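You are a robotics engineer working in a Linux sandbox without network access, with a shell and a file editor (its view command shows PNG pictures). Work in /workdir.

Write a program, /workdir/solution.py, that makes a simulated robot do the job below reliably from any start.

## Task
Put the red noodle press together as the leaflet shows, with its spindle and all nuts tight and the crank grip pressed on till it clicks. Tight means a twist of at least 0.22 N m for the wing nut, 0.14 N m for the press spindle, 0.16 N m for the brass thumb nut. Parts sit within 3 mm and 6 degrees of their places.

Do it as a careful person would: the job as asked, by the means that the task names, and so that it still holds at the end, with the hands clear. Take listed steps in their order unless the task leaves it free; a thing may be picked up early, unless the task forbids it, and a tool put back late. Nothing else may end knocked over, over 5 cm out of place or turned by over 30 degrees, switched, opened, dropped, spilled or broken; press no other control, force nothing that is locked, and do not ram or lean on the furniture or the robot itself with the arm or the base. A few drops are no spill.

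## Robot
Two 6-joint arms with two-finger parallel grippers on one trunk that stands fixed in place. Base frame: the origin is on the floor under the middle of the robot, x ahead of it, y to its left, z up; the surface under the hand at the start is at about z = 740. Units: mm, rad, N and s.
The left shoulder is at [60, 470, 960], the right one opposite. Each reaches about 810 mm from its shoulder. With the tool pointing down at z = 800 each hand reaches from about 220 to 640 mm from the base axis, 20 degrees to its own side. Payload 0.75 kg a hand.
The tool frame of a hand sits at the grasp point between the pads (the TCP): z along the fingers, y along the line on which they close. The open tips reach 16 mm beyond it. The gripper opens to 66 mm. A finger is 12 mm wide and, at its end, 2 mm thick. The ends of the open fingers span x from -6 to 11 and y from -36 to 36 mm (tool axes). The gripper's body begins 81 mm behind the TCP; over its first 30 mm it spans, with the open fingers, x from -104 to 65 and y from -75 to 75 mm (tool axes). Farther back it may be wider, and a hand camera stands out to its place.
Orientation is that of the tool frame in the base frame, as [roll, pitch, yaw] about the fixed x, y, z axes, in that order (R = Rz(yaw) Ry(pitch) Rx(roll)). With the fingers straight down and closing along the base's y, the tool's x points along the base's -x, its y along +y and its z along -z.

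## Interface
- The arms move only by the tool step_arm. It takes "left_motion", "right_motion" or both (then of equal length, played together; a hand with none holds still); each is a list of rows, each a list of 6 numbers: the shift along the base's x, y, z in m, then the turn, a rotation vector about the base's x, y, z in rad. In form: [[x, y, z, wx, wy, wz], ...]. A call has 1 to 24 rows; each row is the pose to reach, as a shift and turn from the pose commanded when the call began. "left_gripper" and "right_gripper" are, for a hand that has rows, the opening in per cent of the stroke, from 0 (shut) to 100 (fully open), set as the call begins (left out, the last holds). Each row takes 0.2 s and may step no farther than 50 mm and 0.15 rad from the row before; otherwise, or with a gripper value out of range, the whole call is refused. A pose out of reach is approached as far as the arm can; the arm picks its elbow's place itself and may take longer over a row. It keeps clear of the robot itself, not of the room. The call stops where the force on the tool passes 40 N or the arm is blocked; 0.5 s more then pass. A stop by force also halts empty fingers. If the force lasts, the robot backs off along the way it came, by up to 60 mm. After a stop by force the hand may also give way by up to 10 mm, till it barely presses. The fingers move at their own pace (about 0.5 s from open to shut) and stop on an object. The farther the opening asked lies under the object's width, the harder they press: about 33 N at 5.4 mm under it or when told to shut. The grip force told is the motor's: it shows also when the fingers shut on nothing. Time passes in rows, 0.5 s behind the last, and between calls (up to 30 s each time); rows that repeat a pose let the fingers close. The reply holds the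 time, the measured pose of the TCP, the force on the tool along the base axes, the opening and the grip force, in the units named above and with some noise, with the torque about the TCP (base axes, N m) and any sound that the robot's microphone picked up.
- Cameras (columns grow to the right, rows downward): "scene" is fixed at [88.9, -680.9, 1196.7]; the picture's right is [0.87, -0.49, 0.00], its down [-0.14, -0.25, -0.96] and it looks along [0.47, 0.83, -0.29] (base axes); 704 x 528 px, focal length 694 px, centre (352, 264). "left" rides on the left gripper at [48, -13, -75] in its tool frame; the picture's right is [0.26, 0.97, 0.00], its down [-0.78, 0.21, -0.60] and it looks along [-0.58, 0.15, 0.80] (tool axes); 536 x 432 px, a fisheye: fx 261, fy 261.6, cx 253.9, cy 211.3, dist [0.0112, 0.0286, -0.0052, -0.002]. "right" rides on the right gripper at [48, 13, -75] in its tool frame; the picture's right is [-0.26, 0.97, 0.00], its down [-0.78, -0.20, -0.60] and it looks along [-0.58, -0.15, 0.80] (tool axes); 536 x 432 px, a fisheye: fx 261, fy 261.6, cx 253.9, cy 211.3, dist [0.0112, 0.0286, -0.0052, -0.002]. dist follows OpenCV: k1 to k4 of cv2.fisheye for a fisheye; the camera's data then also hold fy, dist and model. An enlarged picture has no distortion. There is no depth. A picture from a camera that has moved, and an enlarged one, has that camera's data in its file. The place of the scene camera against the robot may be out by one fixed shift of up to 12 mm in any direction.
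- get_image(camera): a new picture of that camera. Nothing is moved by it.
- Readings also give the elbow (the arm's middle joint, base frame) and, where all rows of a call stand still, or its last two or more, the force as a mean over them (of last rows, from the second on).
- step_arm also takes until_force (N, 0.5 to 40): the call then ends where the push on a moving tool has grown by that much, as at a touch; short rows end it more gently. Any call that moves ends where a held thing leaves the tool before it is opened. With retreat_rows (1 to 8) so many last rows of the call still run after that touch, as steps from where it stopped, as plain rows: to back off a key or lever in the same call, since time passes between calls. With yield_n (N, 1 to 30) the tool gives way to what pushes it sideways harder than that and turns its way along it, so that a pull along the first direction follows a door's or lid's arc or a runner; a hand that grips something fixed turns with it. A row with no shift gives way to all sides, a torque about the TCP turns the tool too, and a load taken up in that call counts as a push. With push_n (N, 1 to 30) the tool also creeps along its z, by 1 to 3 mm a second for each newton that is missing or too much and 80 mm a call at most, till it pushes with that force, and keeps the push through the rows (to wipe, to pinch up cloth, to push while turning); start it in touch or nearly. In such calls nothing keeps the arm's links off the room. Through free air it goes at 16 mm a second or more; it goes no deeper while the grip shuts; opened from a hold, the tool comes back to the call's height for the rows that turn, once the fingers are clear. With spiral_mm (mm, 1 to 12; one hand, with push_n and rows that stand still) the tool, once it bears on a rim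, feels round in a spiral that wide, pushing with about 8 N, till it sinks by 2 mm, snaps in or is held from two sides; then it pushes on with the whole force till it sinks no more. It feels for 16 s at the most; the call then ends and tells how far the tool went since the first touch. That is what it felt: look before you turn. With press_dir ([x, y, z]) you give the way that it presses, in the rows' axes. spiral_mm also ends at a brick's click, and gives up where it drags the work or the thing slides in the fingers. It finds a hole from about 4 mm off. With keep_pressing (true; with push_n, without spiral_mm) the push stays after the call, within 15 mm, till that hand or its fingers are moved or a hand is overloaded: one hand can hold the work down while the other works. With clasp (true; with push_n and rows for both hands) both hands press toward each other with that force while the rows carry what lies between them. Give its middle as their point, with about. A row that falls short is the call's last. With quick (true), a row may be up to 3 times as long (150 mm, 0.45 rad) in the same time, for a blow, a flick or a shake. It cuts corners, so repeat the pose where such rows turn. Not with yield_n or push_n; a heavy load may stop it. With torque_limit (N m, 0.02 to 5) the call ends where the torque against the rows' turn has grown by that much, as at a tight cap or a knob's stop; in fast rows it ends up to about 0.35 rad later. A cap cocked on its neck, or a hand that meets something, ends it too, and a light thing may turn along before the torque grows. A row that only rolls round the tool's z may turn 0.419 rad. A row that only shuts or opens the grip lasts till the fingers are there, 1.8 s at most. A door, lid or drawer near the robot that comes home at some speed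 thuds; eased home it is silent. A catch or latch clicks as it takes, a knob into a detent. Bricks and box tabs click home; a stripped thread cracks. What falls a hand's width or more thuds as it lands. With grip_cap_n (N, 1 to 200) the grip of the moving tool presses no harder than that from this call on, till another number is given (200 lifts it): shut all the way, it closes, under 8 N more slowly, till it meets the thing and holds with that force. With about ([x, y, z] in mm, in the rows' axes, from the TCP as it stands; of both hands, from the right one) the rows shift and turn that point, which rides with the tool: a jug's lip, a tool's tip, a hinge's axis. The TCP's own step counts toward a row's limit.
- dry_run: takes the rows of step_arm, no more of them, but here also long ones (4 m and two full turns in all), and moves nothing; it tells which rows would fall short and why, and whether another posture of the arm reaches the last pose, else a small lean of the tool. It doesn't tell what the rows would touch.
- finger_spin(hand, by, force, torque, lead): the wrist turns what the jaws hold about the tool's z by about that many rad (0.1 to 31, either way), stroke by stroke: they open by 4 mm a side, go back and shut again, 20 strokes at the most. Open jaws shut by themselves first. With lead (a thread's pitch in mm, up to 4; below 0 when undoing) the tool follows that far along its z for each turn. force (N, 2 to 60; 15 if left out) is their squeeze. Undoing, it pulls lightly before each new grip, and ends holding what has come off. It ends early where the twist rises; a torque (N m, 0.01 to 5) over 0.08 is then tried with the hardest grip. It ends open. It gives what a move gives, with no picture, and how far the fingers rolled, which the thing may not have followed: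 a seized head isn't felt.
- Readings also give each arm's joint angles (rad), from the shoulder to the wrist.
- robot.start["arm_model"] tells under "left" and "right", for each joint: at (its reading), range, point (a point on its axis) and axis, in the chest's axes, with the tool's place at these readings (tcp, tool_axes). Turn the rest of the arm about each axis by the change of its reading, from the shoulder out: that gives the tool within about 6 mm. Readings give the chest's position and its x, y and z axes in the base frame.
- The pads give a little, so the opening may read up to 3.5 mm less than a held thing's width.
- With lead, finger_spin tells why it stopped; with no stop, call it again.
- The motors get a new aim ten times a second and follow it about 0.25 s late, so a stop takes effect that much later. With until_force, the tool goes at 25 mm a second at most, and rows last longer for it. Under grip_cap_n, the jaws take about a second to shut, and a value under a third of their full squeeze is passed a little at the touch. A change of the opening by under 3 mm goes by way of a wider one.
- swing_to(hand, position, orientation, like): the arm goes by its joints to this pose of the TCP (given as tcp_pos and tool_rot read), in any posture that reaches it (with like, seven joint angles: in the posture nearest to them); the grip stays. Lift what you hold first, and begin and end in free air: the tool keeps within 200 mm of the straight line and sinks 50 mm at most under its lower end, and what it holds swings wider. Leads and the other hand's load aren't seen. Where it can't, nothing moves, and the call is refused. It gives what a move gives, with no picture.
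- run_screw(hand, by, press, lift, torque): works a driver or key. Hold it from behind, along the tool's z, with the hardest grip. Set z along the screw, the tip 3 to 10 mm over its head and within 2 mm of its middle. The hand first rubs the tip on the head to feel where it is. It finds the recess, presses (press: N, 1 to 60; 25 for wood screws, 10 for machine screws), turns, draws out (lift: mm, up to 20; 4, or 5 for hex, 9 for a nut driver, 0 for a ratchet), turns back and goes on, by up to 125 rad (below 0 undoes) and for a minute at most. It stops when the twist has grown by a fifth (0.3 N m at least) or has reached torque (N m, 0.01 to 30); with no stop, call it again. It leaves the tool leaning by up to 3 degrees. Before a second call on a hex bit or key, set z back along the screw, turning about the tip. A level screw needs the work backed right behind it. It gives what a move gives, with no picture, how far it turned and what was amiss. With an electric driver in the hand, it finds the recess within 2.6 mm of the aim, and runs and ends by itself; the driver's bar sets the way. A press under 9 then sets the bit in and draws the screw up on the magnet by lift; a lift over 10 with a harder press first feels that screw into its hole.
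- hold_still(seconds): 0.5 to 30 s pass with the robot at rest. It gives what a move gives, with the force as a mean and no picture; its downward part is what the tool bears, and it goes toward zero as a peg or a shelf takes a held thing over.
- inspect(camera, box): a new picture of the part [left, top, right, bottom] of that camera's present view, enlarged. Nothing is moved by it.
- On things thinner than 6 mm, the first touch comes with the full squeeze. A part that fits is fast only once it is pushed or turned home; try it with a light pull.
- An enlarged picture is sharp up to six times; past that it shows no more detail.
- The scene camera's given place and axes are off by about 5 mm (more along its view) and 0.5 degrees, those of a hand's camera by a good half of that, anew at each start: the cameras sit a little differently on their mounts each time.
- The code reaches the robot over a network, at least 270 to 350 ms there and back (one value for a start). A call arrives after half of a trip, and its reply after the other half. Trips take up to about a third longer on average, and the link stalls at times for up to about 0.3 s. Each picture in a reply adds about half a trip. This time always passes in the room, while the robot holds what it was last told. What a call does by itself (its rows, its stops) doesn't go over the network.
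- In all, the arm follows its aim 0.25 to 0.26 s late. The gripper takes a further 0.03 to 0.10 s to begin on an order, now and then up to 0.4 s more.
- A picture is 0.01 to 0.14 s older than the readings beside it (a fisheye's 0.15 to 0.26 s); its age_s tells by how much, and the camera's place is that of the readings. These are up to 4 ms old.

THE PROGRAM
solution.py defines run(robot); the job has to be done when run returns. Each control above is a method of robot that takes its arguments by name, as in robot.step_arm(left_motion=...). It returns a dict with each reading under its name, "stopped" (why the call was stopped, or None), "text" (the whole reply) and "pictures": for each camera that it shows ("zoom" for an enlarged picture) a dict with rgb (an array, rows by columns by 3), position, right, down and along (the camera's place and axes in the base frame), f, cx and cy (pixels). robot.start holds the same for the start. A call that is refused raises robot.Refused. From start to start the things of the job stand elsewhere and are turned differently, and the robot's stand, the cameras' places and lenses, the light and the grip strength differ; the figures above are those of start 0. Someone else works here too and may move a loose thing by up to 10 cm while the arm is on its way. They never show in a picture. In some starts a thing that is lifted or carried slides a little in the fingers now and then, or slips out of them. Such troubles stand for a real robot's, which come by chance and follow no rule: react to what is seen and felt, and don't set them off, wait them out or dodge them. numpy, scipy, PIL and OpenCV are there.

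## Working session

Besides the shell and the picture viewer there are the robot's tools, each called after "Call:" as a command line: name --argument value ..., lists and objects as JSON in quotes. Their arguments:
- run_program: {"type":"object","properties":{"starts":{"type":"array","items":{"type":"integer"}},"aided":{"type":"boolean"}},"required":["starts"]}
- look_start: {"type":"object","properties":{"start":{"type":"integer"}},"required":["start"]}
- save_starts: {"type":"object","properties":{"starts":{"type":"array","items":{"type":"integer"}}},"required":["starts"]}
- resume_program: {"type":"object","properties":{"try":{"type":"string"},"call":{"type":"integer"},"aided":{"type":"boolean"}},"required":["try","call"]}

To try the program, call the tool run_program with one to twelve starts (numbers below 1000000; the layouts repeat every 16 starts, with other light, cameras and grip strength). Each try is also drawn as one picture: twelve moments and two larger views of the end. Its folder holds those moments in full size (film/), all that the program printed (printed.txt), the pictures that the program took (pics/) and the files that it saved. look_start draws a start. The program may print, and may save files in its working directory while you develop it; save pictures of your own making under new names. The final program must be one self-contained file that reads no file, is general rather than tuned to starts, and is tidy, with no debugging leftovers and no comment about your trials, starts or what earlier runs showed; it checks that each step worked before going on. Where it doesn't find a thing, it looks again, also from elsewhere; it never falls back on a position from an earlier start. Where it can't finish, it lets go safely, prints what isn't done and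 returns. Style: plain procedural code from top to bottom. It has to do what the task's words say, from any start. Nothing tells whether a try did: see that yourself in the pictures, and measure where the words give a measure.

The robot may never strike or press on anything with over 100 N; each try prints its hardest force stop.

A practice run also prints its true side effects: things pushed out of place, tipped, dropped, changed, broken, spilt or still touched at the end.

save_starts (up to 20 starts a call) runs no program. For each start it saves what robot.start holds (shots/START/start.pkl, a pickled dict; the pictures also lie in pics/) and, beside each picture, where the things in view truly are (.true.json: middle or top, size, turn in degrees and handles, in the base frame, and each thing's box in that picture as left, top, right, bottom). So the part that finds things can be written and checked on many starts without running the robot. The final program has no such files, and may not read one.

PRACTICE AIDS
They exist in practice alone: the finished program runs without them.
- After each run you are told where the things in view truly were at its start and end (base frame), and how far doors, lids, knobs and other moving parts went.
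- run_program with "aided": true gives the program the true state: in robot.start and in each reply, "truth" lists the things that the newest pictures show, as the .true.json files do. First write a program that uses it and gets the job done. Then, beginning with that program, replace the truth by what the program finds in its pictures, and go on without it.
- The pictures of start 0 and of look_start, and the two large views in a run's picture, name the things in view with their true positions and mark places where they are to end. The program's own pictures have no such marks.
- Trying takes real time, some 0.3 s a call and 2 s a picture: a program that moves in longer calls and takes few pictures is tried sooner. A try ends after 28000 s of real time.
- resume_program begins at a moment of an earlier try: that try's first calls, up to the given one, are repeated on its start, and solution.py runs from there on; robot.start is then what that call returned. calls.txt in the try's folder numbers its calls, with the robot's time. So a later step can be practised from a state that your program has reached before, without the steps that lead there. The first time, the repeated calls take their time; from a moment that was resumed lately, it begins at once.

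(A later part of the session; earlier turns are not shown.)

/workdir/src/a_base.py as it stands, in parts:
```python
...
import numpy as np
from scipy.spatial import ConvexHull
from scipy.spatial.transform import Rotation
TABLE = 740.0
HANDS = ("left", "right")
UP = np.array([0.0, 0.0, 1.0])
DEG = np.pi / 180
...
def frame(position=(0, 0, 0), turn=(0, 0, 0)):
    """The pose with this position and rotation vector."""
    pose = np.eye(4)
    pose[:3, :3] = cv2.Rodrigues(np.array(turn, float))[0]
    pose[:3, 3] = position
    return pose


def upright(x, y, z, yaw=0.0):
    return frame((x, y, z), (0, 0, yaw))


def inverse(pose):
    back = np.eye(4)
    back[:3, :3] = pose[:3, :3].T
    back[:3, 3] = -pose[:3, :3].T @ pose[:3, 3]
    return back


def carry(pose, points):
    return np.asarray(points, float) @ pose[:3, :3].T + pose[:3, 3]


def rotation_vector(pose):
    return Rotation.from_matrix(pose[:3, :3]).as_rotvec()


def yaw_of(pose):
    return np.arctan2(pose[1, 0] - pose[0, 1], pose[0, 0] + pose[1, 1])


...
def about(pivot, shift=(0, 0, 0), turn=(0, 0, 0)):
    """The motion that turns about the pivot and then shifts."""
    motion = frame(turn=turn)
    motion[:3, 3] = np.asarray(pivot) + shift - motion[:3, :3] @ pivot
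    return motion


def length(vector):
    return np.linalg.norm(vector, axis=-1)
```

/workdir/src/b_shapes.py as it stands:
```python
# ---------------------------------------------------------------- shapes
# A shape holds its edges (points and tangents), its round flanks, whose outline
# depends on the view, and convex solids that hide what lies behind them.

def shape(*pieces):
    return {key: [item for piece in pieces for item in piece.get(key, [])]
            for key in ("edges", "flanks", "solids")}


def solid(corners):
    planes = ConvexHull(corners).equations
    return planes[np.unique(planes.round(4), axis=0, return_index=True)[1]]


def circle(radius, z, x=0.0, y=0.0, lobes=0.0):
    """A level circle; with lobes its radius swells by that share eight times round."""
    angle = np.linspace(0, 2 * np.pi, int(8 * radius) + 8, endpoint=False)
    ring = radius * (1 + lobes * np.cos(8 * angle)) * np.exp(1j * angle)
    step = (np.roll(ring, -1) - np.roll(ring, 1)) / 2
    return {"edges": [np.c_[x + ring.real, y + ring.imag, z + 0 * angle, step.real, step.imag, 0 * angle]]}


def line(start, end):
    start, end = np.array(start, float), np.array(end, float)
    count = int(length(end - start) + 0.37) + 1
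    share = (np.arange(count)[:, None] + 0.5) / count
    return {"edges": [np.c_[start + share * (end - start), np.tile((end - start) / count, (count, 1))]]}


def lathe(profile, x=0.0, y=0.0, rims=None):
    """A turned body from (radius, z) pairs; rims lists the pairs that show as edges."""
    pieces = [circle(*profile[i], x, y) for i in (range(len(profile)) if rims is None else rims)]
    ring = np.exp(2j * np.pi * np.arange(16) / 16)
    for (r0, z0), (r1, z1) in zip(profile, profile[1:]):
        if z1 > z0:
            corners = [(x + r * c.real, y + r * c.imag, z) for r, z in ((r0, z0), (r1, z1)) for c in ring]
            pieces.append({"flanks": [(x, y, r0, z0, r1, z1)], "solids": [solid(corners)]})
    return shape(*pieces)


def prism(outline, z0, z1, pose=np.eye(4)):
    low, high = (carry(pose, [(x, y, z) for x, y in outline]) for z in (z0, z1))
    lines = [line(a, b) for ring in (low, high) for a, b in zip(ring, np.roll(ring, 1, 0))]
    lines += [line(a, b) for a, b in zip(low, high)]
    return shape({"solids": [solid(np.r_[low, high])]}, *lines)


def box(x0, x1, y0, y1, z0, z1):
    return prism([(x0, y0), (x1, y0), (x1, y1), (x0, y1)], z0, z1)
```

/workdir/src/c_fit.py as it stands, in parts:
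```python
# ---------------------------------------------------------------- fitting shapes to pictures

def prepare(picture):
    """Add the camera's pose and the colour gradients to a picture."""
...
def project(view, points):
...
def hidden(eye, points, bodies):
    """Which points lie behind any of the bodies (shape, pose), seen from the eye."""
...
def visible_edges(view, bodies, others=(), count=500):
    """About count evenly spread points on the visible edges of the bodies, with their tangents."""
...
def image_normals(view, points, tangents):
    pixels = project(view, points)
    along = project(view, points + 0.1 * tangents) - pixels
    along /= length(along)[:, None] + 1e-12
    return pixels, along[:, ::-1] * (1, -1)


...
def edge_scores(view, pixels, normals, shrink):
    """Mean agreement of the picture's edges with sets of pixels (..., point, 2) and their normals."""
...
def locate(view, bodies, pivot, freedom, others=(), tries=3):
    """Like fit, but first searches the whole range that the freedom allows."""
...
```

View /tmp/b.png

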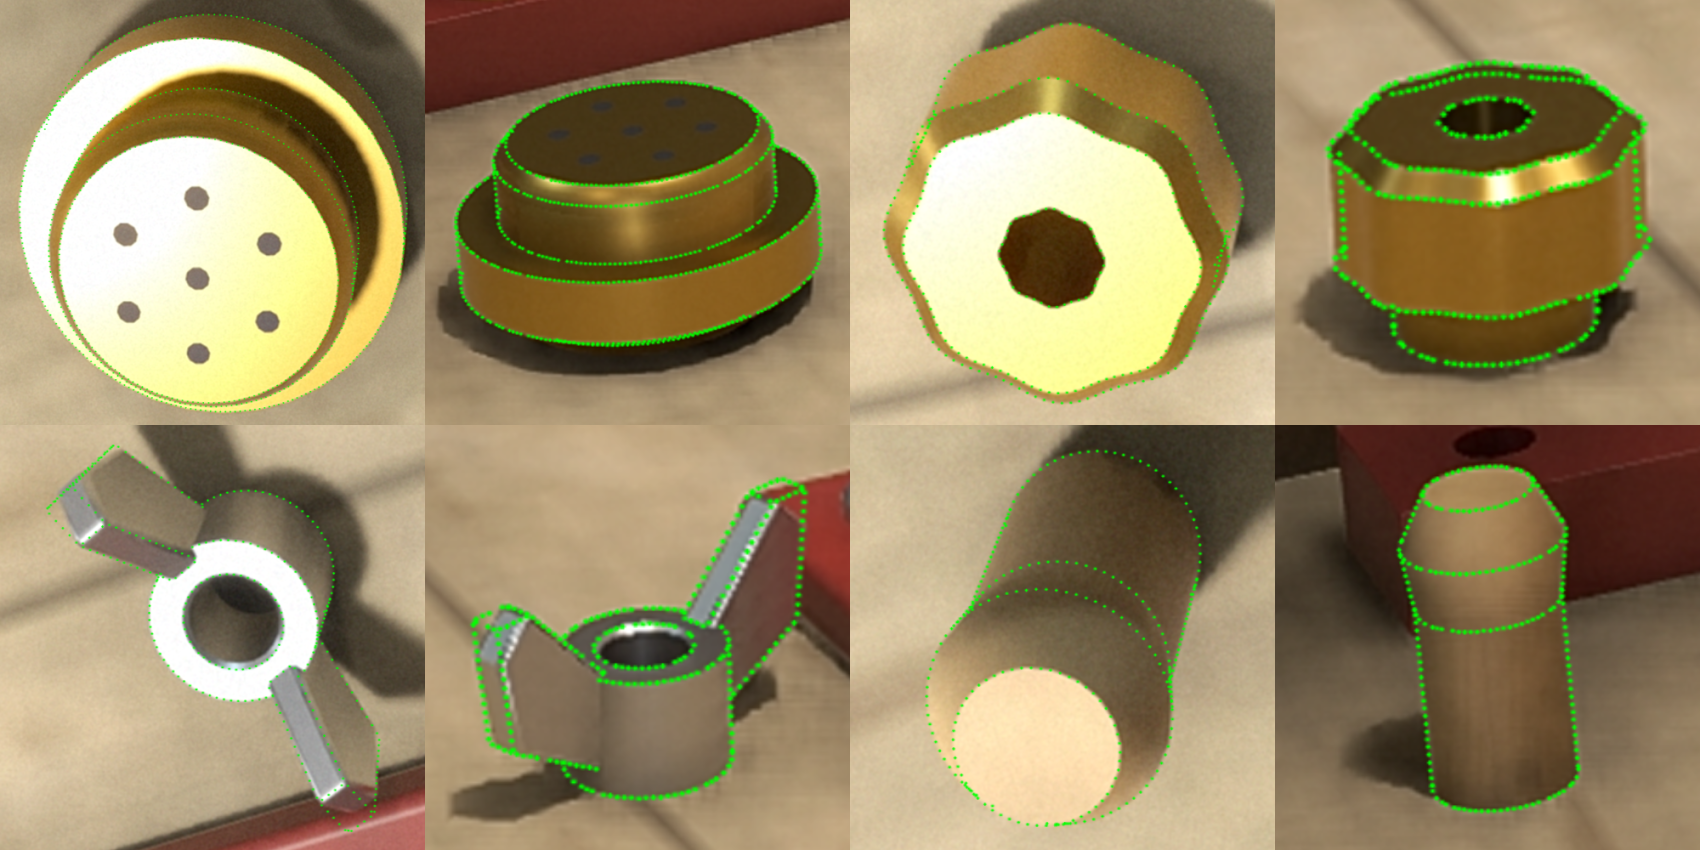

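View /tmp/a.png

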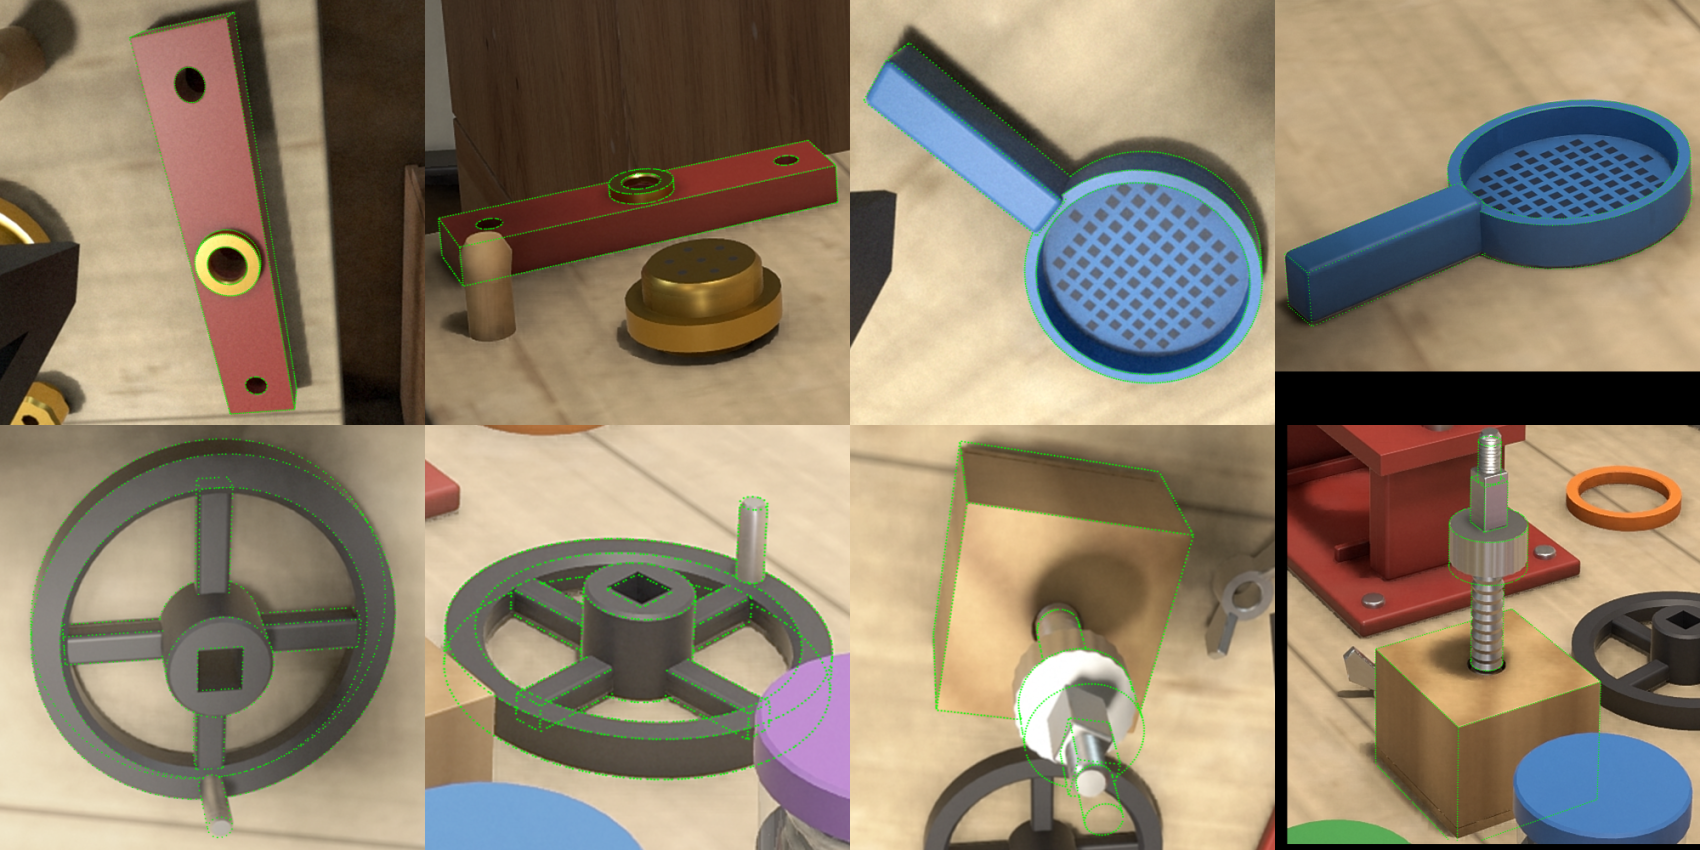

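```bash
cd /workdir
python3 - <<'E'
s=open('src/b_shapes.py').read()
s=s.replace('''# A shape holds its edges (points and tangents), its round flanks, whose outline
# depends on the view, and convex solids that hide what lies behind them.''','''# A shape holds its edges (points and tangents), its round flanks, whose outline depends
# on the view, convex solids that hide what lies behind them, and blocks to keep clear of
# (middle, half sizes and the radius by which they are widened sideways).''')
s=s.replace('for key in ("edges", "flanks", "solids")}','for key in ("edges", "flanks", "solids", "blocks")}')
s=s.replace('''            pieces.append({"flanks": [(x, y, r0, z0, r1, z1)], "solids": [solid(corners)]})''','''            pieces.append({"flanks": [(x, y, r0, z0, r1, z1)], "solids": [solid(corners)],
                           "blocks": [(x, y, (z0 + z1) / 2, 0, 0, (z1 - z0) / 2, max(r0, r1))]})''')
s=s.replace('''    return shape({"solids": [solid(np.r_[low, high])]}, *lines)''','''    corners = np.r_[low, high]
    block = np.r_[(corners.max(0) + corners.min(0)) / 2, np.ptp(corners, axis=0) / 2, 0]
    return shape({"solids": [solid(corners)], "blocks": [block]}, *lines)''')
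s=s.replace('''def box(x0''','''def hoop(inner, outer, z0, z1):
    """A flat ring, open in the middle."""
    turns = np.exp(2j * np.pi * np.arange(17) / 16)
    sectors = [solid([(r * c.real, r * c.imag, z) for r in (inner + 0.6, outer) for c in pair for z in (z0, z1)])
               for pair in zip(turns, turns[1:])]
    return shape({**lathe([(outer, z0), (outer, z1)]), "solids": sectors}, circle(inner, z0), circle(inner, z1))


def box(x0''')
open('src/b_shapes.py','w').write(s)
E
cat > src/d_parts.py <<'E'
# ---------------------------------------------------------------- the things of the job
# Each stands upright on z = 0 of its own frame. The stand's x points away from the robot.

POST_Y = 58.0
SQUARE = [(1, 1), (1, -1), (-1, -1), (-1, 1)]
ON_EDGE = frame(turn=(np.pi / 2, 0, 0))
WING = [(7, 2.1), (18.6, 8.3), (19.8, 18.5), (16.5, 21.6), (6.6, 12)]

CORES = {
    "sieve": shape(lathe([(35, 0), (35, 14)]), circle(31.5, 14)),
    "die": lathe([(20.3, 0), (20.3, 6), (27, 6), (27, 16), (20.8, 16), (20.8, 25.5), (18.8, 28)], rims=[0, 2, 3, 5, 6]),
    "ring": hoop(21.3, 27, 0, 6.8),
    "barrel": shape(lathe([(26, 0), (26, 75)]), circle(22.7, 75)),
    "piston": lathe([(19.5, 0), (21, 1.8), (21, 33.1), (20.3, 34)], rims=[1, 2]),
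    "cross head": shape(lathe([(12, 16), (12, 20)]), circle(7.3, 20)),
    "wing nut": shape(lathe([(8, 0), (8, 12)]), circle(4.7, 12)),
    "spindle": shape(lathe([(5.8, 0), (5.8, 86), (14, 86), (14, 102)], rims=[0, 2, 3]),
                     lathe([(3.8, 120), (3.8, 133), (3, 134)], rims=[2])),
    "wheel": shape(hoop(38, 45, 0, 10), lathe([(13, 0), (13, 22)], rims=[1])),
    "thumb nut": shape(lathe([(9, 0), (9, 7), (13.4, 7), (13.4, 18), (11.7, 20)], rims=[0, 2, 4]), circle(4.1, 20)),
    "crank grip": lathe([(8, 0), (8, 22), (9, 29.7), (6, 36)], rims=[0, 3]),
    "tub": lathe([(26, 0), (26, 56), (28, 56), (28, 68)], rims=[0, 2, 3]),
}
SHAPES = {
    **CORES,
    "sieve": shape(CORES["sieve"], box(-88, -33, -6.8, 6.8, 0, 16.6)),
    "cross head": shape(CORES["cross head"], box(-15, 15, -73, 73, 0, 16),
                        circle(4.8, 16, 0, POST_Y), circle(4.8, 16, 0, -POST_Y)),
    "wing nut": shape(CORES["wing nut"],
                      *[prism([(side * x, z) for x, z in WING], -1.7, 1.7, ON_EDGE) for side in (1, -1)]),
    "spindle": shape(CORES["spindle"], box(-4.9, 4.9, -4.9, 4.9, 102, 120)),
    "wheel": shape(CORES["wheel"], lathe([(3.2, 10), (3.2, 30)], 40.5, 0),
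                   *[line((5.4 * a, 5.4 * b, 22), (5.4 * b, -5.4 * a, 22)) for a, b in SQUARE],
                   *[prism([(12, -3.7), (38.5, -3.7), (38.5, 3.7), (12, 3.7)], 1, 7.6, upright(0, 0, 0, k * np.pi / 2))
                     for k in range(4)]),
    "thumb nut": shape(lathe([(9, 0), (9, 7), (13.4, 7), (13.4, 18), (11.5, 20)], rims=[0]),
                       *[circle(r, z, lobes=-0.03) for r, z in ((13.6, 7), (13.6, 18), (11.7, 20), (4.1, 20))]),
    "block": box(-30, 30, -30, 30, 0, 49),
    "stand": shape(box(-54.7, 54.7, -89.5, 89.5, 0, 8), box(-36, 36, -72, 72, 62.3, 72), circle(21, 72),
                   *[lathe([(4.3, 8), (4.3, 10.4)], 43 * a, 78 * b, [1]) for a, b in SQUARE],
                   *[piece for side in (1, -1) for piece in (
                       box(-29.6, 29.6, side * 50.3, side * 65.3, 8, 62.3),
                       box(-39.8, 35.5, side * 36.5, side * 40.2, 8, 14.8),
                       lathe([(6.3, 72), (6.3, 200.2), (3.7, 200.2), (3.7, 229), (2.9, 230)],
                             0, side * POST_Y, [0, 1, 4]))]),
}
# The turn after which a thing looks the same again; round things aren't listed.
PERIODS = {"sieve": 2 * np.pi, "cross head": np.pi, "wing nut": np.pi, "spindle": np.pi / 2,
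           "wheel": 2 * np.pi, "thumb nut": np.pi / 4, "block": np.pi / 2, "stand": np.pi}


def kind_of(name):
    return name.rstrip(" 0123456789")


def bodies_of(job, without=()):
    """(shape, pose) of all things that stand on the table or sit on the press."""
    return [(SHAPES[kind_of(name)], pose) for name, pose in job["things"].items() if name not in without]


E
cat > src/e_arm.py <<'E'
# ---------------------------------------------------------------- the arm and the room it needs
# Joints: waist, shoulder, elbow, forearm roll, wrist pitch, wrist roll.

UPPER_ARM, FOREARM, HAND = np.array([59.55, 0, 300]), 300.0, 199.74
JOINT_AXES = (2, 1, 1, 2, 1, 2)
JOINT_LOW = np.array([-2.6, -1.6, 0.55, -2.8, 0.28, -2.8])
JOINT_HIGH = np.array([2.6, 1.15, 2.9, 2.8, 2.05, 2.8])
STROKE = 66.0


def turning(axis, angles):
    """Poses turned by the angles about one of the coordinate axes."""
    poses = np.tile(np.eye(4), np.shape(angles) + (1, 1))
    a, b = (axis + 1) % 3, (axis + 2) % 3
    poses[..., a, a] = poses[..., b, b] = np.cos(angles)
    poses[..., b, a] = np.sin(angles)
    poses[..., a, b] = -poses[..., b, a]
    return poses


def links(arm, joints):
    """The frame behind each joint, and last that of the tool."""
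    frames, pose = [], frame(arm["shoulder"])
    for index, reach in enumerate((0 * UP, UPPER_ARM, FOREARM * UP, 0 * UP, 0 * UP, HAND * UP)):
        frames.append(pose @ turning(JOINT_AXES[index], joints[..., index]))
        pose = frames[-1] @ frame(reach)
    return frames + [pose]


def tool_at(arm, joints):
    return links(arm, joints)[-1]


def joints_for(arm, poses):
    """The joints that give the tool these poses, with the elbow up and the wrist bent forward."""
    wrist = poses[..., :3, 3] - HAND * poses[..., :3, 2] - arm["shoulder"]
    upper, kink = length(UPPER_ARM), np.arctan2(UPPER_ARM[0], UPPER_ARM[2])
    waist = np.arctan2(wrist[..., 1], wrist[..., 0])
    bend = np.arccos(np.clip((length(wrist) ** 2 - upper ** 2 - FOREARM ** 2) / (2 * upper * FOREARM), -1, 1))
    rise = (np.arctan2(length(wrist[..., :2]), wrist[..., 2])
            - np.arctan2(FOREARM * np.sin(bend), upper + FOREARM * np.cos(bend)))
    rest = turning(1, -rise - bend) @ turning(2, -waist) @ poses
    return np.stack([waist, rise - kink, bend + kink, np.arctan2(rest[..., 1, 2], rest[..., 0, 2]),
                     np.arccos(np.clip(rest[..., 2, 2], -1, 1)), np.arctan2(rest[..., 2, 1], -rest[..., 2, 0])], -1)


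def in_range(joints):
    return np.all((joints > JOINT_LOW) & (joints < JOINT_HIGH), axis=-1)


def strain(joints):
    """A cost for postures in which the arm is nearly stretched or the wrist nearly straight."""
    return (3 * np.maximum(1.15 - joints[..., 2], 0) ** 2 + 3 * np.maximum(0.7 - joints[..., 4], 0) ** 2
            + 0.05 * joints[..., 3] ** 2 + 0.02 * joints[..., 5] ** 2)


def heading(azimuth, tilt):
    """The tool's turn with its fingers tilted from straight down toward the azimuth, camera below."""
    return turning(2, azimuth) @ turning(1, np.pi - np.asarray(tilt))


def shifted(poses, shift):
    poses = np.array(poses) + np.zeros(np.shape(shift)[:-1] + (4, 4))
    poses[..., :3, 3] += shift
    return poses


def finger_corners(opening, z):
    """The corners of both fingers' sections at the given z of the tool."""
    wide = np.interp(z, (-81, -60, -52, 16), (22, 26, 28, 6))
    inner, outer = np.interp(z, (-81, 16), (7, 0)), np.interp(z, (-81, -48, 16), (26, 26, 2))
    return np.array([[(x * wide, side * (opening / 2 + y), z) for x in (-1, 1) for y in (inner, outer)]
                     for side in (1, -1)])


def fingers(opening):
    """The fingers as a shape that hides things, drawn a little thicker than they are."""
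    corners = np.concatenate([finger_corners(opening, z) for z in (-81, -52, 16)], 1)
    swell = 1.2 * np.array([(a, b, c) for a, b in SQUARE for c in (1, -1)])
    return shape({"solids": [solid((finger[:, None] + swell).reshape(-1, 3)) for finger in corners]})


def hand_balls(arm, opening):
    """Balls (x, y, z, radius) in the tool frame that cover the hand."""
    corners = np.stack([finger_corners(opening, z) for z in np.linspace(-80, 16, 13)])
    points = np.concatenate([corners, (corners[:, :, :2] + corners[:, :, 2:]) / 2], 2).reshape(-1, 3)
    rail = [(x, y, -93, 13) for x in (-10, 10) for y in np.linspace(-66, 66, 9)]
    wrist = [(0, 0, -115, 34), (-10, 0, -135, 34), (0, 0, -165, 32), (0, 0, -200, 36), (-50, 0, -125, 22)]
    housing = [(x, y, z, 17) for x, z in ((-72, -130), (-90, -115), (-92, -128)) for y in (-10, 10)]
    camera = [(55, arm["lens"][1, 3], -80, 12), (38, arm["lens"][1, 3], -80, 7), (26, arm["lens"][1, 3], -82, 7)]
    return np.r_[np.c_[points, np.zeros(len(points))], rail, wrist, housing, camera]


def distance_to(bodies, points):
    """Signed distance of the points from the nearest of the bodies."""
    nearest = np.full(points.shape[:-1], 1e3)
    for body, pose in bodies:
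        blocks = np.array(body["blocks"])
        local = carry(inverse(pose), points)
        near = length(local) < (length(blocks[:, :3]) + length(blocks[:, 3:6]) + blocks[:, 6]).max() + 70
        beyond = abs(local[near][:, None] - blocks[:, :3]) - blocks[:, 3:6]
        aside = length(np.maximum(beyond[..., :2], 0)) + np.minimum(beyond[..., :2].max(-1), 0) - blocks[:, 6]
        gaps = np.stack([aside, beyond[..., 2]], -1)
        gaps = length(np.maximum(gaps, 0)) + np.minimum(gaps.max(-1), 0)
        nearest[near] = np.minimum(nearest[near], gaps.min(-1))
    return nearest


def clearance(job, arm, joints, opening, bodies, load=None):
    """For each posture, the least room between the arm, with its load (name, pose in the tool), and all else."""
    frames = links(arm, joints)
    balls = hand_balls(arm, opening)
    tips = balls[:, 2] > -10
    if load:
        points = carry(load[1], np.concatenate(SHAPES[kind_of(load[0])]["edges"])[::9, :3])
        balls = np.r_[balls, np.c_[points, np.zeros(len(points))]]
        tips = np.r_[tips, np.zeros(len(points), bool)]
    centres = np.einsum("...ij,nj->...ni", frames[-1][..., :3, :3], balls[:, :3]) + frames[-1][..., None, :3, 3]
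    share = np.array([[0.4], [0.55], [0.7], [0.85]])
    forearm = frames[2][..., None, :3, 3] * (1 - share) + frames[3][..., None, :3, 3] * share
    centres = np.concatenate([centres, forearm], -2)
    radii, tips = np.r_[balls[:, 3], [40] * 4], np.r_[tips, [False] * 4]
    x, y, z = np.moveaxis(carry(inverse(job["things"]["stand"]), centres), -1, 0)
    # The fingertips may come near the table; the leaflet leans behind the stand and a cupboard stands beside it.
    surroundings = np.minimum.reduce([z + 8 * tips, 175 + 0.45 * z - x, np.maximum.reduce([370 - y, z - 260, -60 - x])])
    return (np.minimum(distance_to(bodies, centres), surroundings) - radii).min(-1)


E
cat > src/f_move.py <<'E'
# ---------------------------------------------------------------- moving
# An arm's true joints are its readings plus fixed offsets, which are found from pictures.
# Its soft motors are aimed past the goal by their sag and, in the way they turn, their friction.

FRICTION = np.array([0.0048, 0.0105, 0.0115, 0.004, 0.005, 0.008])
SOFTNESS = np.array([0, 0.033, 0.035, 0.12, 0.07, 0.27]) / 1000


class Setback(Exception):
    """A step didn't work out; the text tells what was seen or felt."""


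def sag(arm, joints):
    frames = links(arm, joints)
    weight = frames[-1][..., :3, :] @ (-12, 0, -125, 1)
    return SOFTNESS * np.stack([(np.cross(weight - pose[..., :3, 3], -UP) * pose[..., :3, axis]).sum(-1)
                                for pose, axis in zip(frames, JOINT_AXES)], -1)


def take_readings(job, reply):
    for hand, arm in job["arms"].items():
        read = np.array(reply[hand + "_joint angles"])[[0, 1, 3, 4, 5, 6]] * arm["signs"]
        pose = frame(reply[hand + "_tcp_pos"], Rotation.from_euler("xyz", reply[hand + "_tool_rot"]).as_rotvec())
        finer = joints_for(arm, pose)
        arm["read"] = finer if abs(finer - read).max() < 0.02 else read
        arm["opening"] = reply[hand + "_gripper_width"]
        arm["force"], arm["moment"] = np.array(reply[hand + "_force"]), np.array(reply[hand + "_moment"])
    return reply


def joints_now(arm):
    return arm["read"] + arm["offsets"]


def tool_now(arm):
    return tool_at(arm, joints_now(arm))


def forget_aim(arm):
    """After a stop the motors' aim is no longer known; take it that they rest where they are."""
    arm["aim"], arm["drag"], arm["drift"] = arm["read"] - sag(arm, arm["read"]), np.zeros(6), np.zeros(6)


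def drive(job, arm, path, opening=None, wait=0, since=None, **options):
    """Run through the true joints of the path, a row each, after wait rows for the fingers to move.

    In touch with something the arm lags behind, so since gives the goal of the move before.
    """
    path = np.reshape(path, (-1, 6))
    aims, before = [arm["aim"]] * wait, joints_now(arm) if since is None else since
    for joints in path:
        arm["drag"] = np.clip(arm["drag"] + (joints - before) / 0.0012, -1, 1)
        aims.append(joints - arm["offsets"] - sag(arm, joints) + FRICTION * arm["drag"] - arm["drift"])
        before = joints
    if opening is not None:
        options[arm["hand"] + "_gripper"] = float(np.clip(100 * opening / STROKE, 0, 100))
    rows, most = [], 2.9 if options.get("quick") else 0.97
    for start, end in zip([arm["aim"]] + aims, aims):
        a, b = tool_at(arm, start), tool_at(arm, end)
        count = int(max(length((b - a)[:3, 3]) / 48, length(rotation_vector(b @ inverse(a))) / 0.147) / most) + 1
        rows += [start + (end - start) * (k + 1) / count for k in range(count)]
    while rows:
        origin, batch, rows = tool_at(arm, arm["aim"]), rows[:24], rows[24:]
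        motion = [np.r_[(pose - origin)[:3, 3] / 1000, rotation_vector(pose @ inverse(origin))].tolist()
                  for pose in tool_at(arm, np.array(batch))]
        reply = take_readings(job, job["robot"].step_arm(**{arm["hand"] + "_motion": motion}, **options))
        arm["aim"] = batch[-1]
        if reply["stopped"]:
            forget_aim(arm)
            break
    return reply


def straight(arm, start, end, step=12.0):
    """The joints along the straight way between two poses of the tool, the start left out."""
    shift, turn = (end - start)[:3, 3], rotation_vector(end @ inverse(start))
    count = int(max(length(shift), 250 * length(turn)) / step) + 1
    return joints_for(arm, np.array([about(start[:3, 3], shift * k / count, turn * k / count) @ start
                                     for k in range(1, count + 1)]))


def sweep(arm, start, end, step):
    """Evenly spaced joints from start to end, so that the tool goes about step mm between them."""
    poses = tool_at(arm, np.linspace(start, end, 9))
    travel = max(max(length((b - a)[:3, 3]), 310 * length(rotation_vector(b @ inverse(a))))
                 for a, b in zip(poses, poses[1:]))
    count = int(max(8 * travel, 150 * abs(end - start).max()) / step) + 1
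    return np.linspace(start, end, count + 1)[1:]


def glide(job, arm, pose, step=12.0, **options):
    return drive(job, arm, straight(arm, tool_now(arm), pose, step), **options)


def settle(job, arm, pose, within, point=(0, 0, 8), tries=5):
    """Go to the pose in free air and nudge till the given point of the tool is that near; returns its miss."""
    goal = joints_for(arm, pose)
    for _ in range(tries):
        before = joints_now(arm)
        if glide(job, arm, pose)["stopped"]:
            raise Setback("the hand met something")
        miss = length(carry(tool_now(arm), point) - carry(pose, point))
        if miss < within:
            break
        arm["drift"] += np.clip(joints_now(arm) - goal, -0.02, 0.02) * np.where(abs(goal - before) > 0.001, 0.6, 0.3)
    return miss


def route(job, arm, goal, opening):
    """Waypoints in joints from here to the goal that keep clear of everything known."""
    bodies, start = bodies_of(job), joints_now(arm)
    stops = [start, goal]
    for end in (start, goal):
        pose = tool_at(arm, end)
        inward = (arm["shoulder"] - pose[:3, 3]) * (1, 1, 0)
        for shift in (40 * UP, 100 * UP - 30 * pose[:3, 2], 30 * UP - 90 * pose[:3, 2], (-110, 0, 30), (-170, 0, 90),
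                      160 * UP + 0.1 * inward, 280 * UP + 0.25 * inward, 60 * UP + 0.25 * inward):
            stops.append(joints_for(arm, shifted(pose, shift)))
    stops += [joints_for(arm, shifted(heading(0, 0.3), (x, y, 1080))) for x in (220, 330)
              for y in (0.2 * arm["shoulder"][1], 0.7 * arm["shoulder"][1])]
    stops = np.array(stops[:2] + [joints for joints in stops[2:] if in_range(joints)])
    room = np.minimum(clearance(job, arm, stops, opening, bodies, arm["load"]), 22)
    usable = [0, 1] + [index for index in range(2, len(stops)) if room[index] > 10]
    stops, room = stops[usable], room[usable]
    costs = length((stops[:, None] - stops) * (500, 450, 350, 120, 200, 100)) + 60
    checked = set()
    while True:
        way, previous = dijkstra(np.where(np.isinf(costs), 0, costs), indices=0, return_predecessors=True)
        if np.isinf(way[1]):
            raise Setback("there is no clear way for the hand")
        chain = [1]
        while chain[0]:
            chain.insert(0, previous[chain[0]])
        legs = [leg for leg in zip(chain, chain[1:]) if leg not in checked]
        if not legs:
            return stops[chain]
        for a, b in legs:
            path = sweep(arm, stops[a], stops[b], 12)
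            gone = 12 * np.arange(1, len(path) + 1)
            wanted = np.minimum(np.minimum(room[a] - 2 + 0.12 * gone, room[b] - 2 + 0.12 * (gone[-1] - gone)), 18)
            if np.any(clearance(job, arm, path, opening, bodies, arm["load"]) < wanted):
                costs[a, b] = np.inf
            checked.add((a, b))


def travel(job, arm, pose, opening=None):
    """Take the tool to the pose by a clear way, with the other arm out of it."""
    stops = route(job, arm, joints_for(arm, pose), arm["opening"] if opening is None else opening)
    path = [sweep(arm, a, b, 24 if arm["load"] else 38) for a, b in zip(stops, stops[1:])]
    arm["drift"] *= 0.5
    return drive(job, arm, np.concatenate(path), opening)


def rest_pose(arm):
    side = np.sign(arm["shoulder"][1])
    return shifted(heading(-side * 0.35, 0.3), arm["shoulder"] + (230, -side * 80, 120))


def park(job, arm):
    if length((tool_now(arm) - rest_pose(arm))[:3, 3]) > 40:
        travel(job, arm, rest_pose(arm))


def start_job(robot):
    job = {"robot": robot, "arms": {}, "things": {}, "sightings": [], "fitted": []}
    for hand in HANDS:
        job["arms"][hand] = {
            "hand": hand, "signs": np.array([-1, 1, 1, -1, 1, -1]) if hand == "left" else np.ones(6),
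            "shoulder": np.add(robot.start["arm_model"][hand]["point"][1], robot.start["chest position"]).round(),
            "offsets": np.zeros(6), "mount": np.eye(4), "load": None}
    take_readings(job, robot.start)
    for hand, arm in job["arms"].items():
        arm["lens"] = inverse(tool_at(arm, arm["read"])) @ prepare(robot.start["pictures"][hand])["pose"]
        arm["optics"] = {key: value for key, value in robot.start["pictures"][hand].items() if key != "rgb"}
        forget_aim(arm)
    return job


E
sed -i 's/^from scipy.spatial import ConvexHull/from scipy.optimize import least_squares\nfrom scipy.sparse.csgraph import dijkstra\nfrom scipy.spatial import ConvexHull/' src/a_base.py
cat > src/g_look.py <<'E'
# ---------------------------------------------------------------- looking

def camera_now(arm):
    return {**arm["optics"], "pose": tool_now(arm) @ arm["mount"] @ arm["lens"]}


def place_view(arm, view):
    """Give a hand camera's view its true pose, as far as the arm is calibrated by now."""
    tool = tool_at(arm, view["read"] + arm["offsets"]) @ arm["mount"]
    view["pose"] = tool @ inverse(tool_at(arm, view["read"])) @ view["told"]
    view["fingers"] = [(fingers(view["opening"]), tool_at(arm, view["read"] + arm["offsets"]))]
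    return view


def photograph(job, arm, points=None, border=12):
    """A view from the hand's camera, enlarged to the given points if these lie close enough together."""
    if points is not None:
        pixels = np.clip(project(camera_now(arm), points), 0, (536, 432))
        middle, half = (pixels.max(0) + pixels.min(0)) / 2, np.maximum(np.ptp(pixels, axis=0) / 2 + border, 40)
    if points is None or half.max() > 175:
        picture = job["robot"].get_image(camera=arm["hand"])["pictures"][arm["hand"]]
    else:
        window = np.clip(np.r_[middle - half, middle + half], 0, (536, 432, 536, 432))
        picture = job["robot"].inspect(camera=arm["hand"], box=[int(v) for v in window])["pictures"]["zoom"]
    view = prepare(picture)
    view.update(hand=arm["hand"], read=arm["read"], opening=arm["opening"], told=view["pose"])
    return place_view(arm, view)


def ball_points(middle, radius):
    return middle + radius * np.r_[np.eye(3), -np.eye(3)]


def viewpoint(job, arm, target, distance, elevation, swing=0.0, roll=0.0):
    """The pose of the tool that comes nearest to seeing the target from the wished side, above the fingertips."""
    radial = np.arctan2(*(target - arm["shoulder"])[1::-1])
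    changes = np.stack(np.meshgrid(np.arange(-4, 5) * 0.15, np.arange(-4, 4) * 0.1, np.arange(4) * 0.15), -1).reshape(-1, 3)
    turns = heading(radial + swing + changes[:, 0], np.pi / 2 - elevation - changes[:, 1] - 0.3) @ turning(2, roll)
    sight = turns[:, :3, :3] @ (-np.sin(0.3), 0, np.cos(0.3))
    poses = shifted(turns, target - sight * distance * (1 + changes[:, 2:]) - turns[:, :3, :3] @ arm["lens"][:3, 3])
    joints = joints_for(arm, poses)
    costs = np.where(in_range(joints), (changes ** 2) @ (1, 2, 2) + 0.3 * strain(joints), np.inf)
    for index in np.argsort(costs)[:80]:
        if (np.isfinite(costs[index]) and poses[index, 2, 3] > TABLE + job["headroom"]
                and clearance(job, arm, joints[index], STROKE, bodies_of(job), arm["load"]) > 30):
            return poses[index]
    return None


def view_from(job, arm, target, distance, elevation, swing=0.0, roll=0.0, spread=0.5):
    """Go to such a viewpoint and take in what lies within the spread (rad) of the target."""
    pose = viewpoint(job, arm, target, distance, elevation, swing, roll)
    if pose is None:
        return None
    travel(job, arm, pose, None if arm["load"] else STROKE)
    return photograph(job, arm, ball_points(target, spread * length(target - camera_now(arm)["pose"][:3, 3])), 0)


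def calibrate(job):
    """Find the stand's place, the joints' offsets and the cameras' seats that best explain all sightings."""
    stand = job["things"]["stand"]
    spreads = np.r_[15, 15, 0.1, np.tile([0.03] * 3 + [0.08] * 3 + [2.5] * 3 + [0.005] * 3, 2)]
    start = job.setdefault("calibration", np.zeros(27))
    guess = job.setdefault("stand guess", stand)

    def apply(values):
        values = values * spreads
        job["things"]["stand"] = upright(*(guess[:2, 3] + values[:2]), TABLE, yaw_of(guess) + values[2])
        for arm, own in zip(job["arms"].values(), values[3:].reshape(2, 12)):
            arm["offsets"], arm["mount"] = own[:6], about(arm["lens"][:3, 3], own[6:9], own[9:])

    def misfit(values):
        apply(values)
        gaps = [values]
        for hand, read, seen, weights in job["sightings"]:
            arm = job["arms"][hand]
            gap = tool_at(arm, read + arm["offsets"]) @ arm["mount"] @ seen @ inverse(job["things"]["stand"])
            pivot = tool_at(arm, read)[:3, 3]
            gaps.append(weights @ np.r_[carry(gap, pivot) - pivot, rotation_vector(gap)])
        return np.concatenate(gaps)

    job["calibration"] = least_squares(misfit, start, loss="soft_l1", f_scale=2, ftol=1e-4).x
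    apply(job["calibration"])


def sight_stand(job, arm, view):
    """Find the stand in a hand camera's view and let that improve the calibration."""
    known = sum(sighting[0] == arm["hand"] for sighting in job["sightings"])
    doubt = (1.0, 0.4, 0.25)[min(known, 2)]
    pivot, stand = tool_at(arm, view["read"])[:3, 3], job["things"]["stand"]
    for scale in (doubt, 1.3):
        motion, share, spread = locate(view, [(SHAPES["stand"], stand)], pivot,
                                       scale * np.diag([12, 12, 9, 0.06, 0.06, 0.06]), view["fingers"], 8)
        if share > 0.52:
            tool = tool_at(arm, view["read"] + arm["offsets"]) @ arm["mount"]
            weights = np.linalg.inv(np.linalg.cholesky(spread + np.diag([0.4] * 3 + [0.002] * 3) ** 2))
            job["sightings"].append((arm["hand"], view["read"], inverse(tool) @ motion @ stand, weights))
            calibrate(job)
            return True
    return False


def table_scores(view, body, spots, yaw, shrink, screens):
    """How well the body, standing at each of the spots (x, y, z), agrees with the view; NaN where unseen."""
    scores = np.full(len(spots), np.nan)
    cells = np.unique(spots[:, :2] // 90, axis=0, return_inverse=True)[1].ravel()
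    middle = np.array(body["blocks"])[:, 2].mean() * UP
    pixels = project(view, spots + middle)
    seen = np.all((pixels > 10) & (pixels < np.array(view["tone"].shape[1::-1]) - 10), axis=1)
    seen[seen] = ~hidden(view["pose"][:3, 3], spots[seen] + middle, screens)
    for cell in np.unique(cells[seen]):
        chosen = seen & (cells == cell)
        centre = spots[chosen].mean(0)
        points, tangents = visible_edges(view, [(body, upright(*centre, yaw))], count=60)
        if len(points) > 10:
            pixels, normals = image_normals(view, points, tangents)
            flow = np.stack([project(view, points + axis) - pixels for axis in np.eye(3)[:2]])
            scores[chosen] = edge_scores(view, pixels + np.tensordot((spots[chosen] - centre)[:, :2], flow, 1),
                                         normals, shrink)
    return scores


def table_grid(x0, x1, y0, y1, step, z=TABLE):
    return np.stack(np.meshgrid(np.arange(x0, x1, step), np.arange(y0, y1, step), z), -1).reshape(-1, 3)


def find_stand(job):
    """Find the stand roughly from the scene camera."""
    view = prepare(job["robot"].start["pictures"]["scene"])
    spots = table_grid(300, 760, -400, 450, 5.0)
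    trials = []
    for yaw in np.arange(-30, 31, 6) * DEG:
        scores = np.nan_to_num(table_scores(view, SHAPES["stand"], spots, yaw, 3, []))
        trials.append((scores.max(), upright(*spots[scores.argmax()], yaw)))
    results = []
    for _, pose in sorted(trials, key=lambda trial: -trial[0])[:4]:
        motion, share, _ = locate(view, [(SHAPES["stand"], pose)], pose[:3, 3], np.diag([6, 6, 6, 0.01, 0.01, 0.05]))
        results.append((share, motion @ pose))
    share, pose = max(results, key=lambda result: result[0])
    job["things"]["stand"] = upright(*pose[:2, 3], TABLE, yaw_of(pose))
    return share


E
cat > /tmp/t1.py <<'E'
exec(open('/workdir/dev.py').read())
class R: pass
for s in range(16):
    r=R(); r.start=pickle.load(open(f'/workdir/shots/{s}/start.pkl','rb')); job=start_job(r); t=time.time(); sh=find_stand(job)
    sp=[t_ for c in('scene','left','right') for t_ in json.load(open(f'/workdir/shots/{s}/pics/000_{c}.true.json'))['things'] if 'spindle' in t_['name']][0]['centre']
    print(s,round(sh,2),job['things']['stand'][:2,3]-sp[:2]-[60.5,195.2],round(yaw_of(job['things']['stand'])/DEG,1),round(time.time()-t,1),end=' | ')
print(job['arms']['left']['lens'],job['arms']['left']['shoulder'])
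E
python3 /tmp/t1.py
```

```text
0 0.68 [-2.24 20.23] 0.4 6.7 | 1 0.61 [8.04 4.41] -0.4 5.4 | 2 0.76 [-11.96  -5.19] -0.4 5.0 | 3 0.62 [3.46 6.11] 0.8 3.4 | 4 0.73 [-1.07 -0.31] -0.4 5.9 | 5 0.69 [-2.14  6.3 ] -0.3 3.7 | 6 0.69 [-2.09  1.06] 0.3 3.6 | 7 0.73 [6.98 8.84] 0.2 6.0 | 8 0.7 [12.34  9.09] -0.0 5.4 | 9 0.74 [-14.8   -4.49] 0.4 4.6 | 10 0.72 [ 0.32 -6.73] 0.1 3.6 | 11 0.73 [  9.03 -11.17] 0.2 5.0 | 12 0.73 [12.11 -9.87] 0.2 5.0 | 13 0.61 [ 1.6  -0.66] 0.0 4.7 | 14 0.68 [-0.53  0.99] 0.5 3.6 | 15 0.74 [8.98 2.8 ] 0.1 3.5 | [[  0.26  -0.78  -0.58  48.17]
 [  0.97   0.21   0.15 -12.6 ]
 [ -0.    -0.6    0.8  -73.92]
 [  0.     0.     0.     1.  ]] [ 60. 470. 960.]
```

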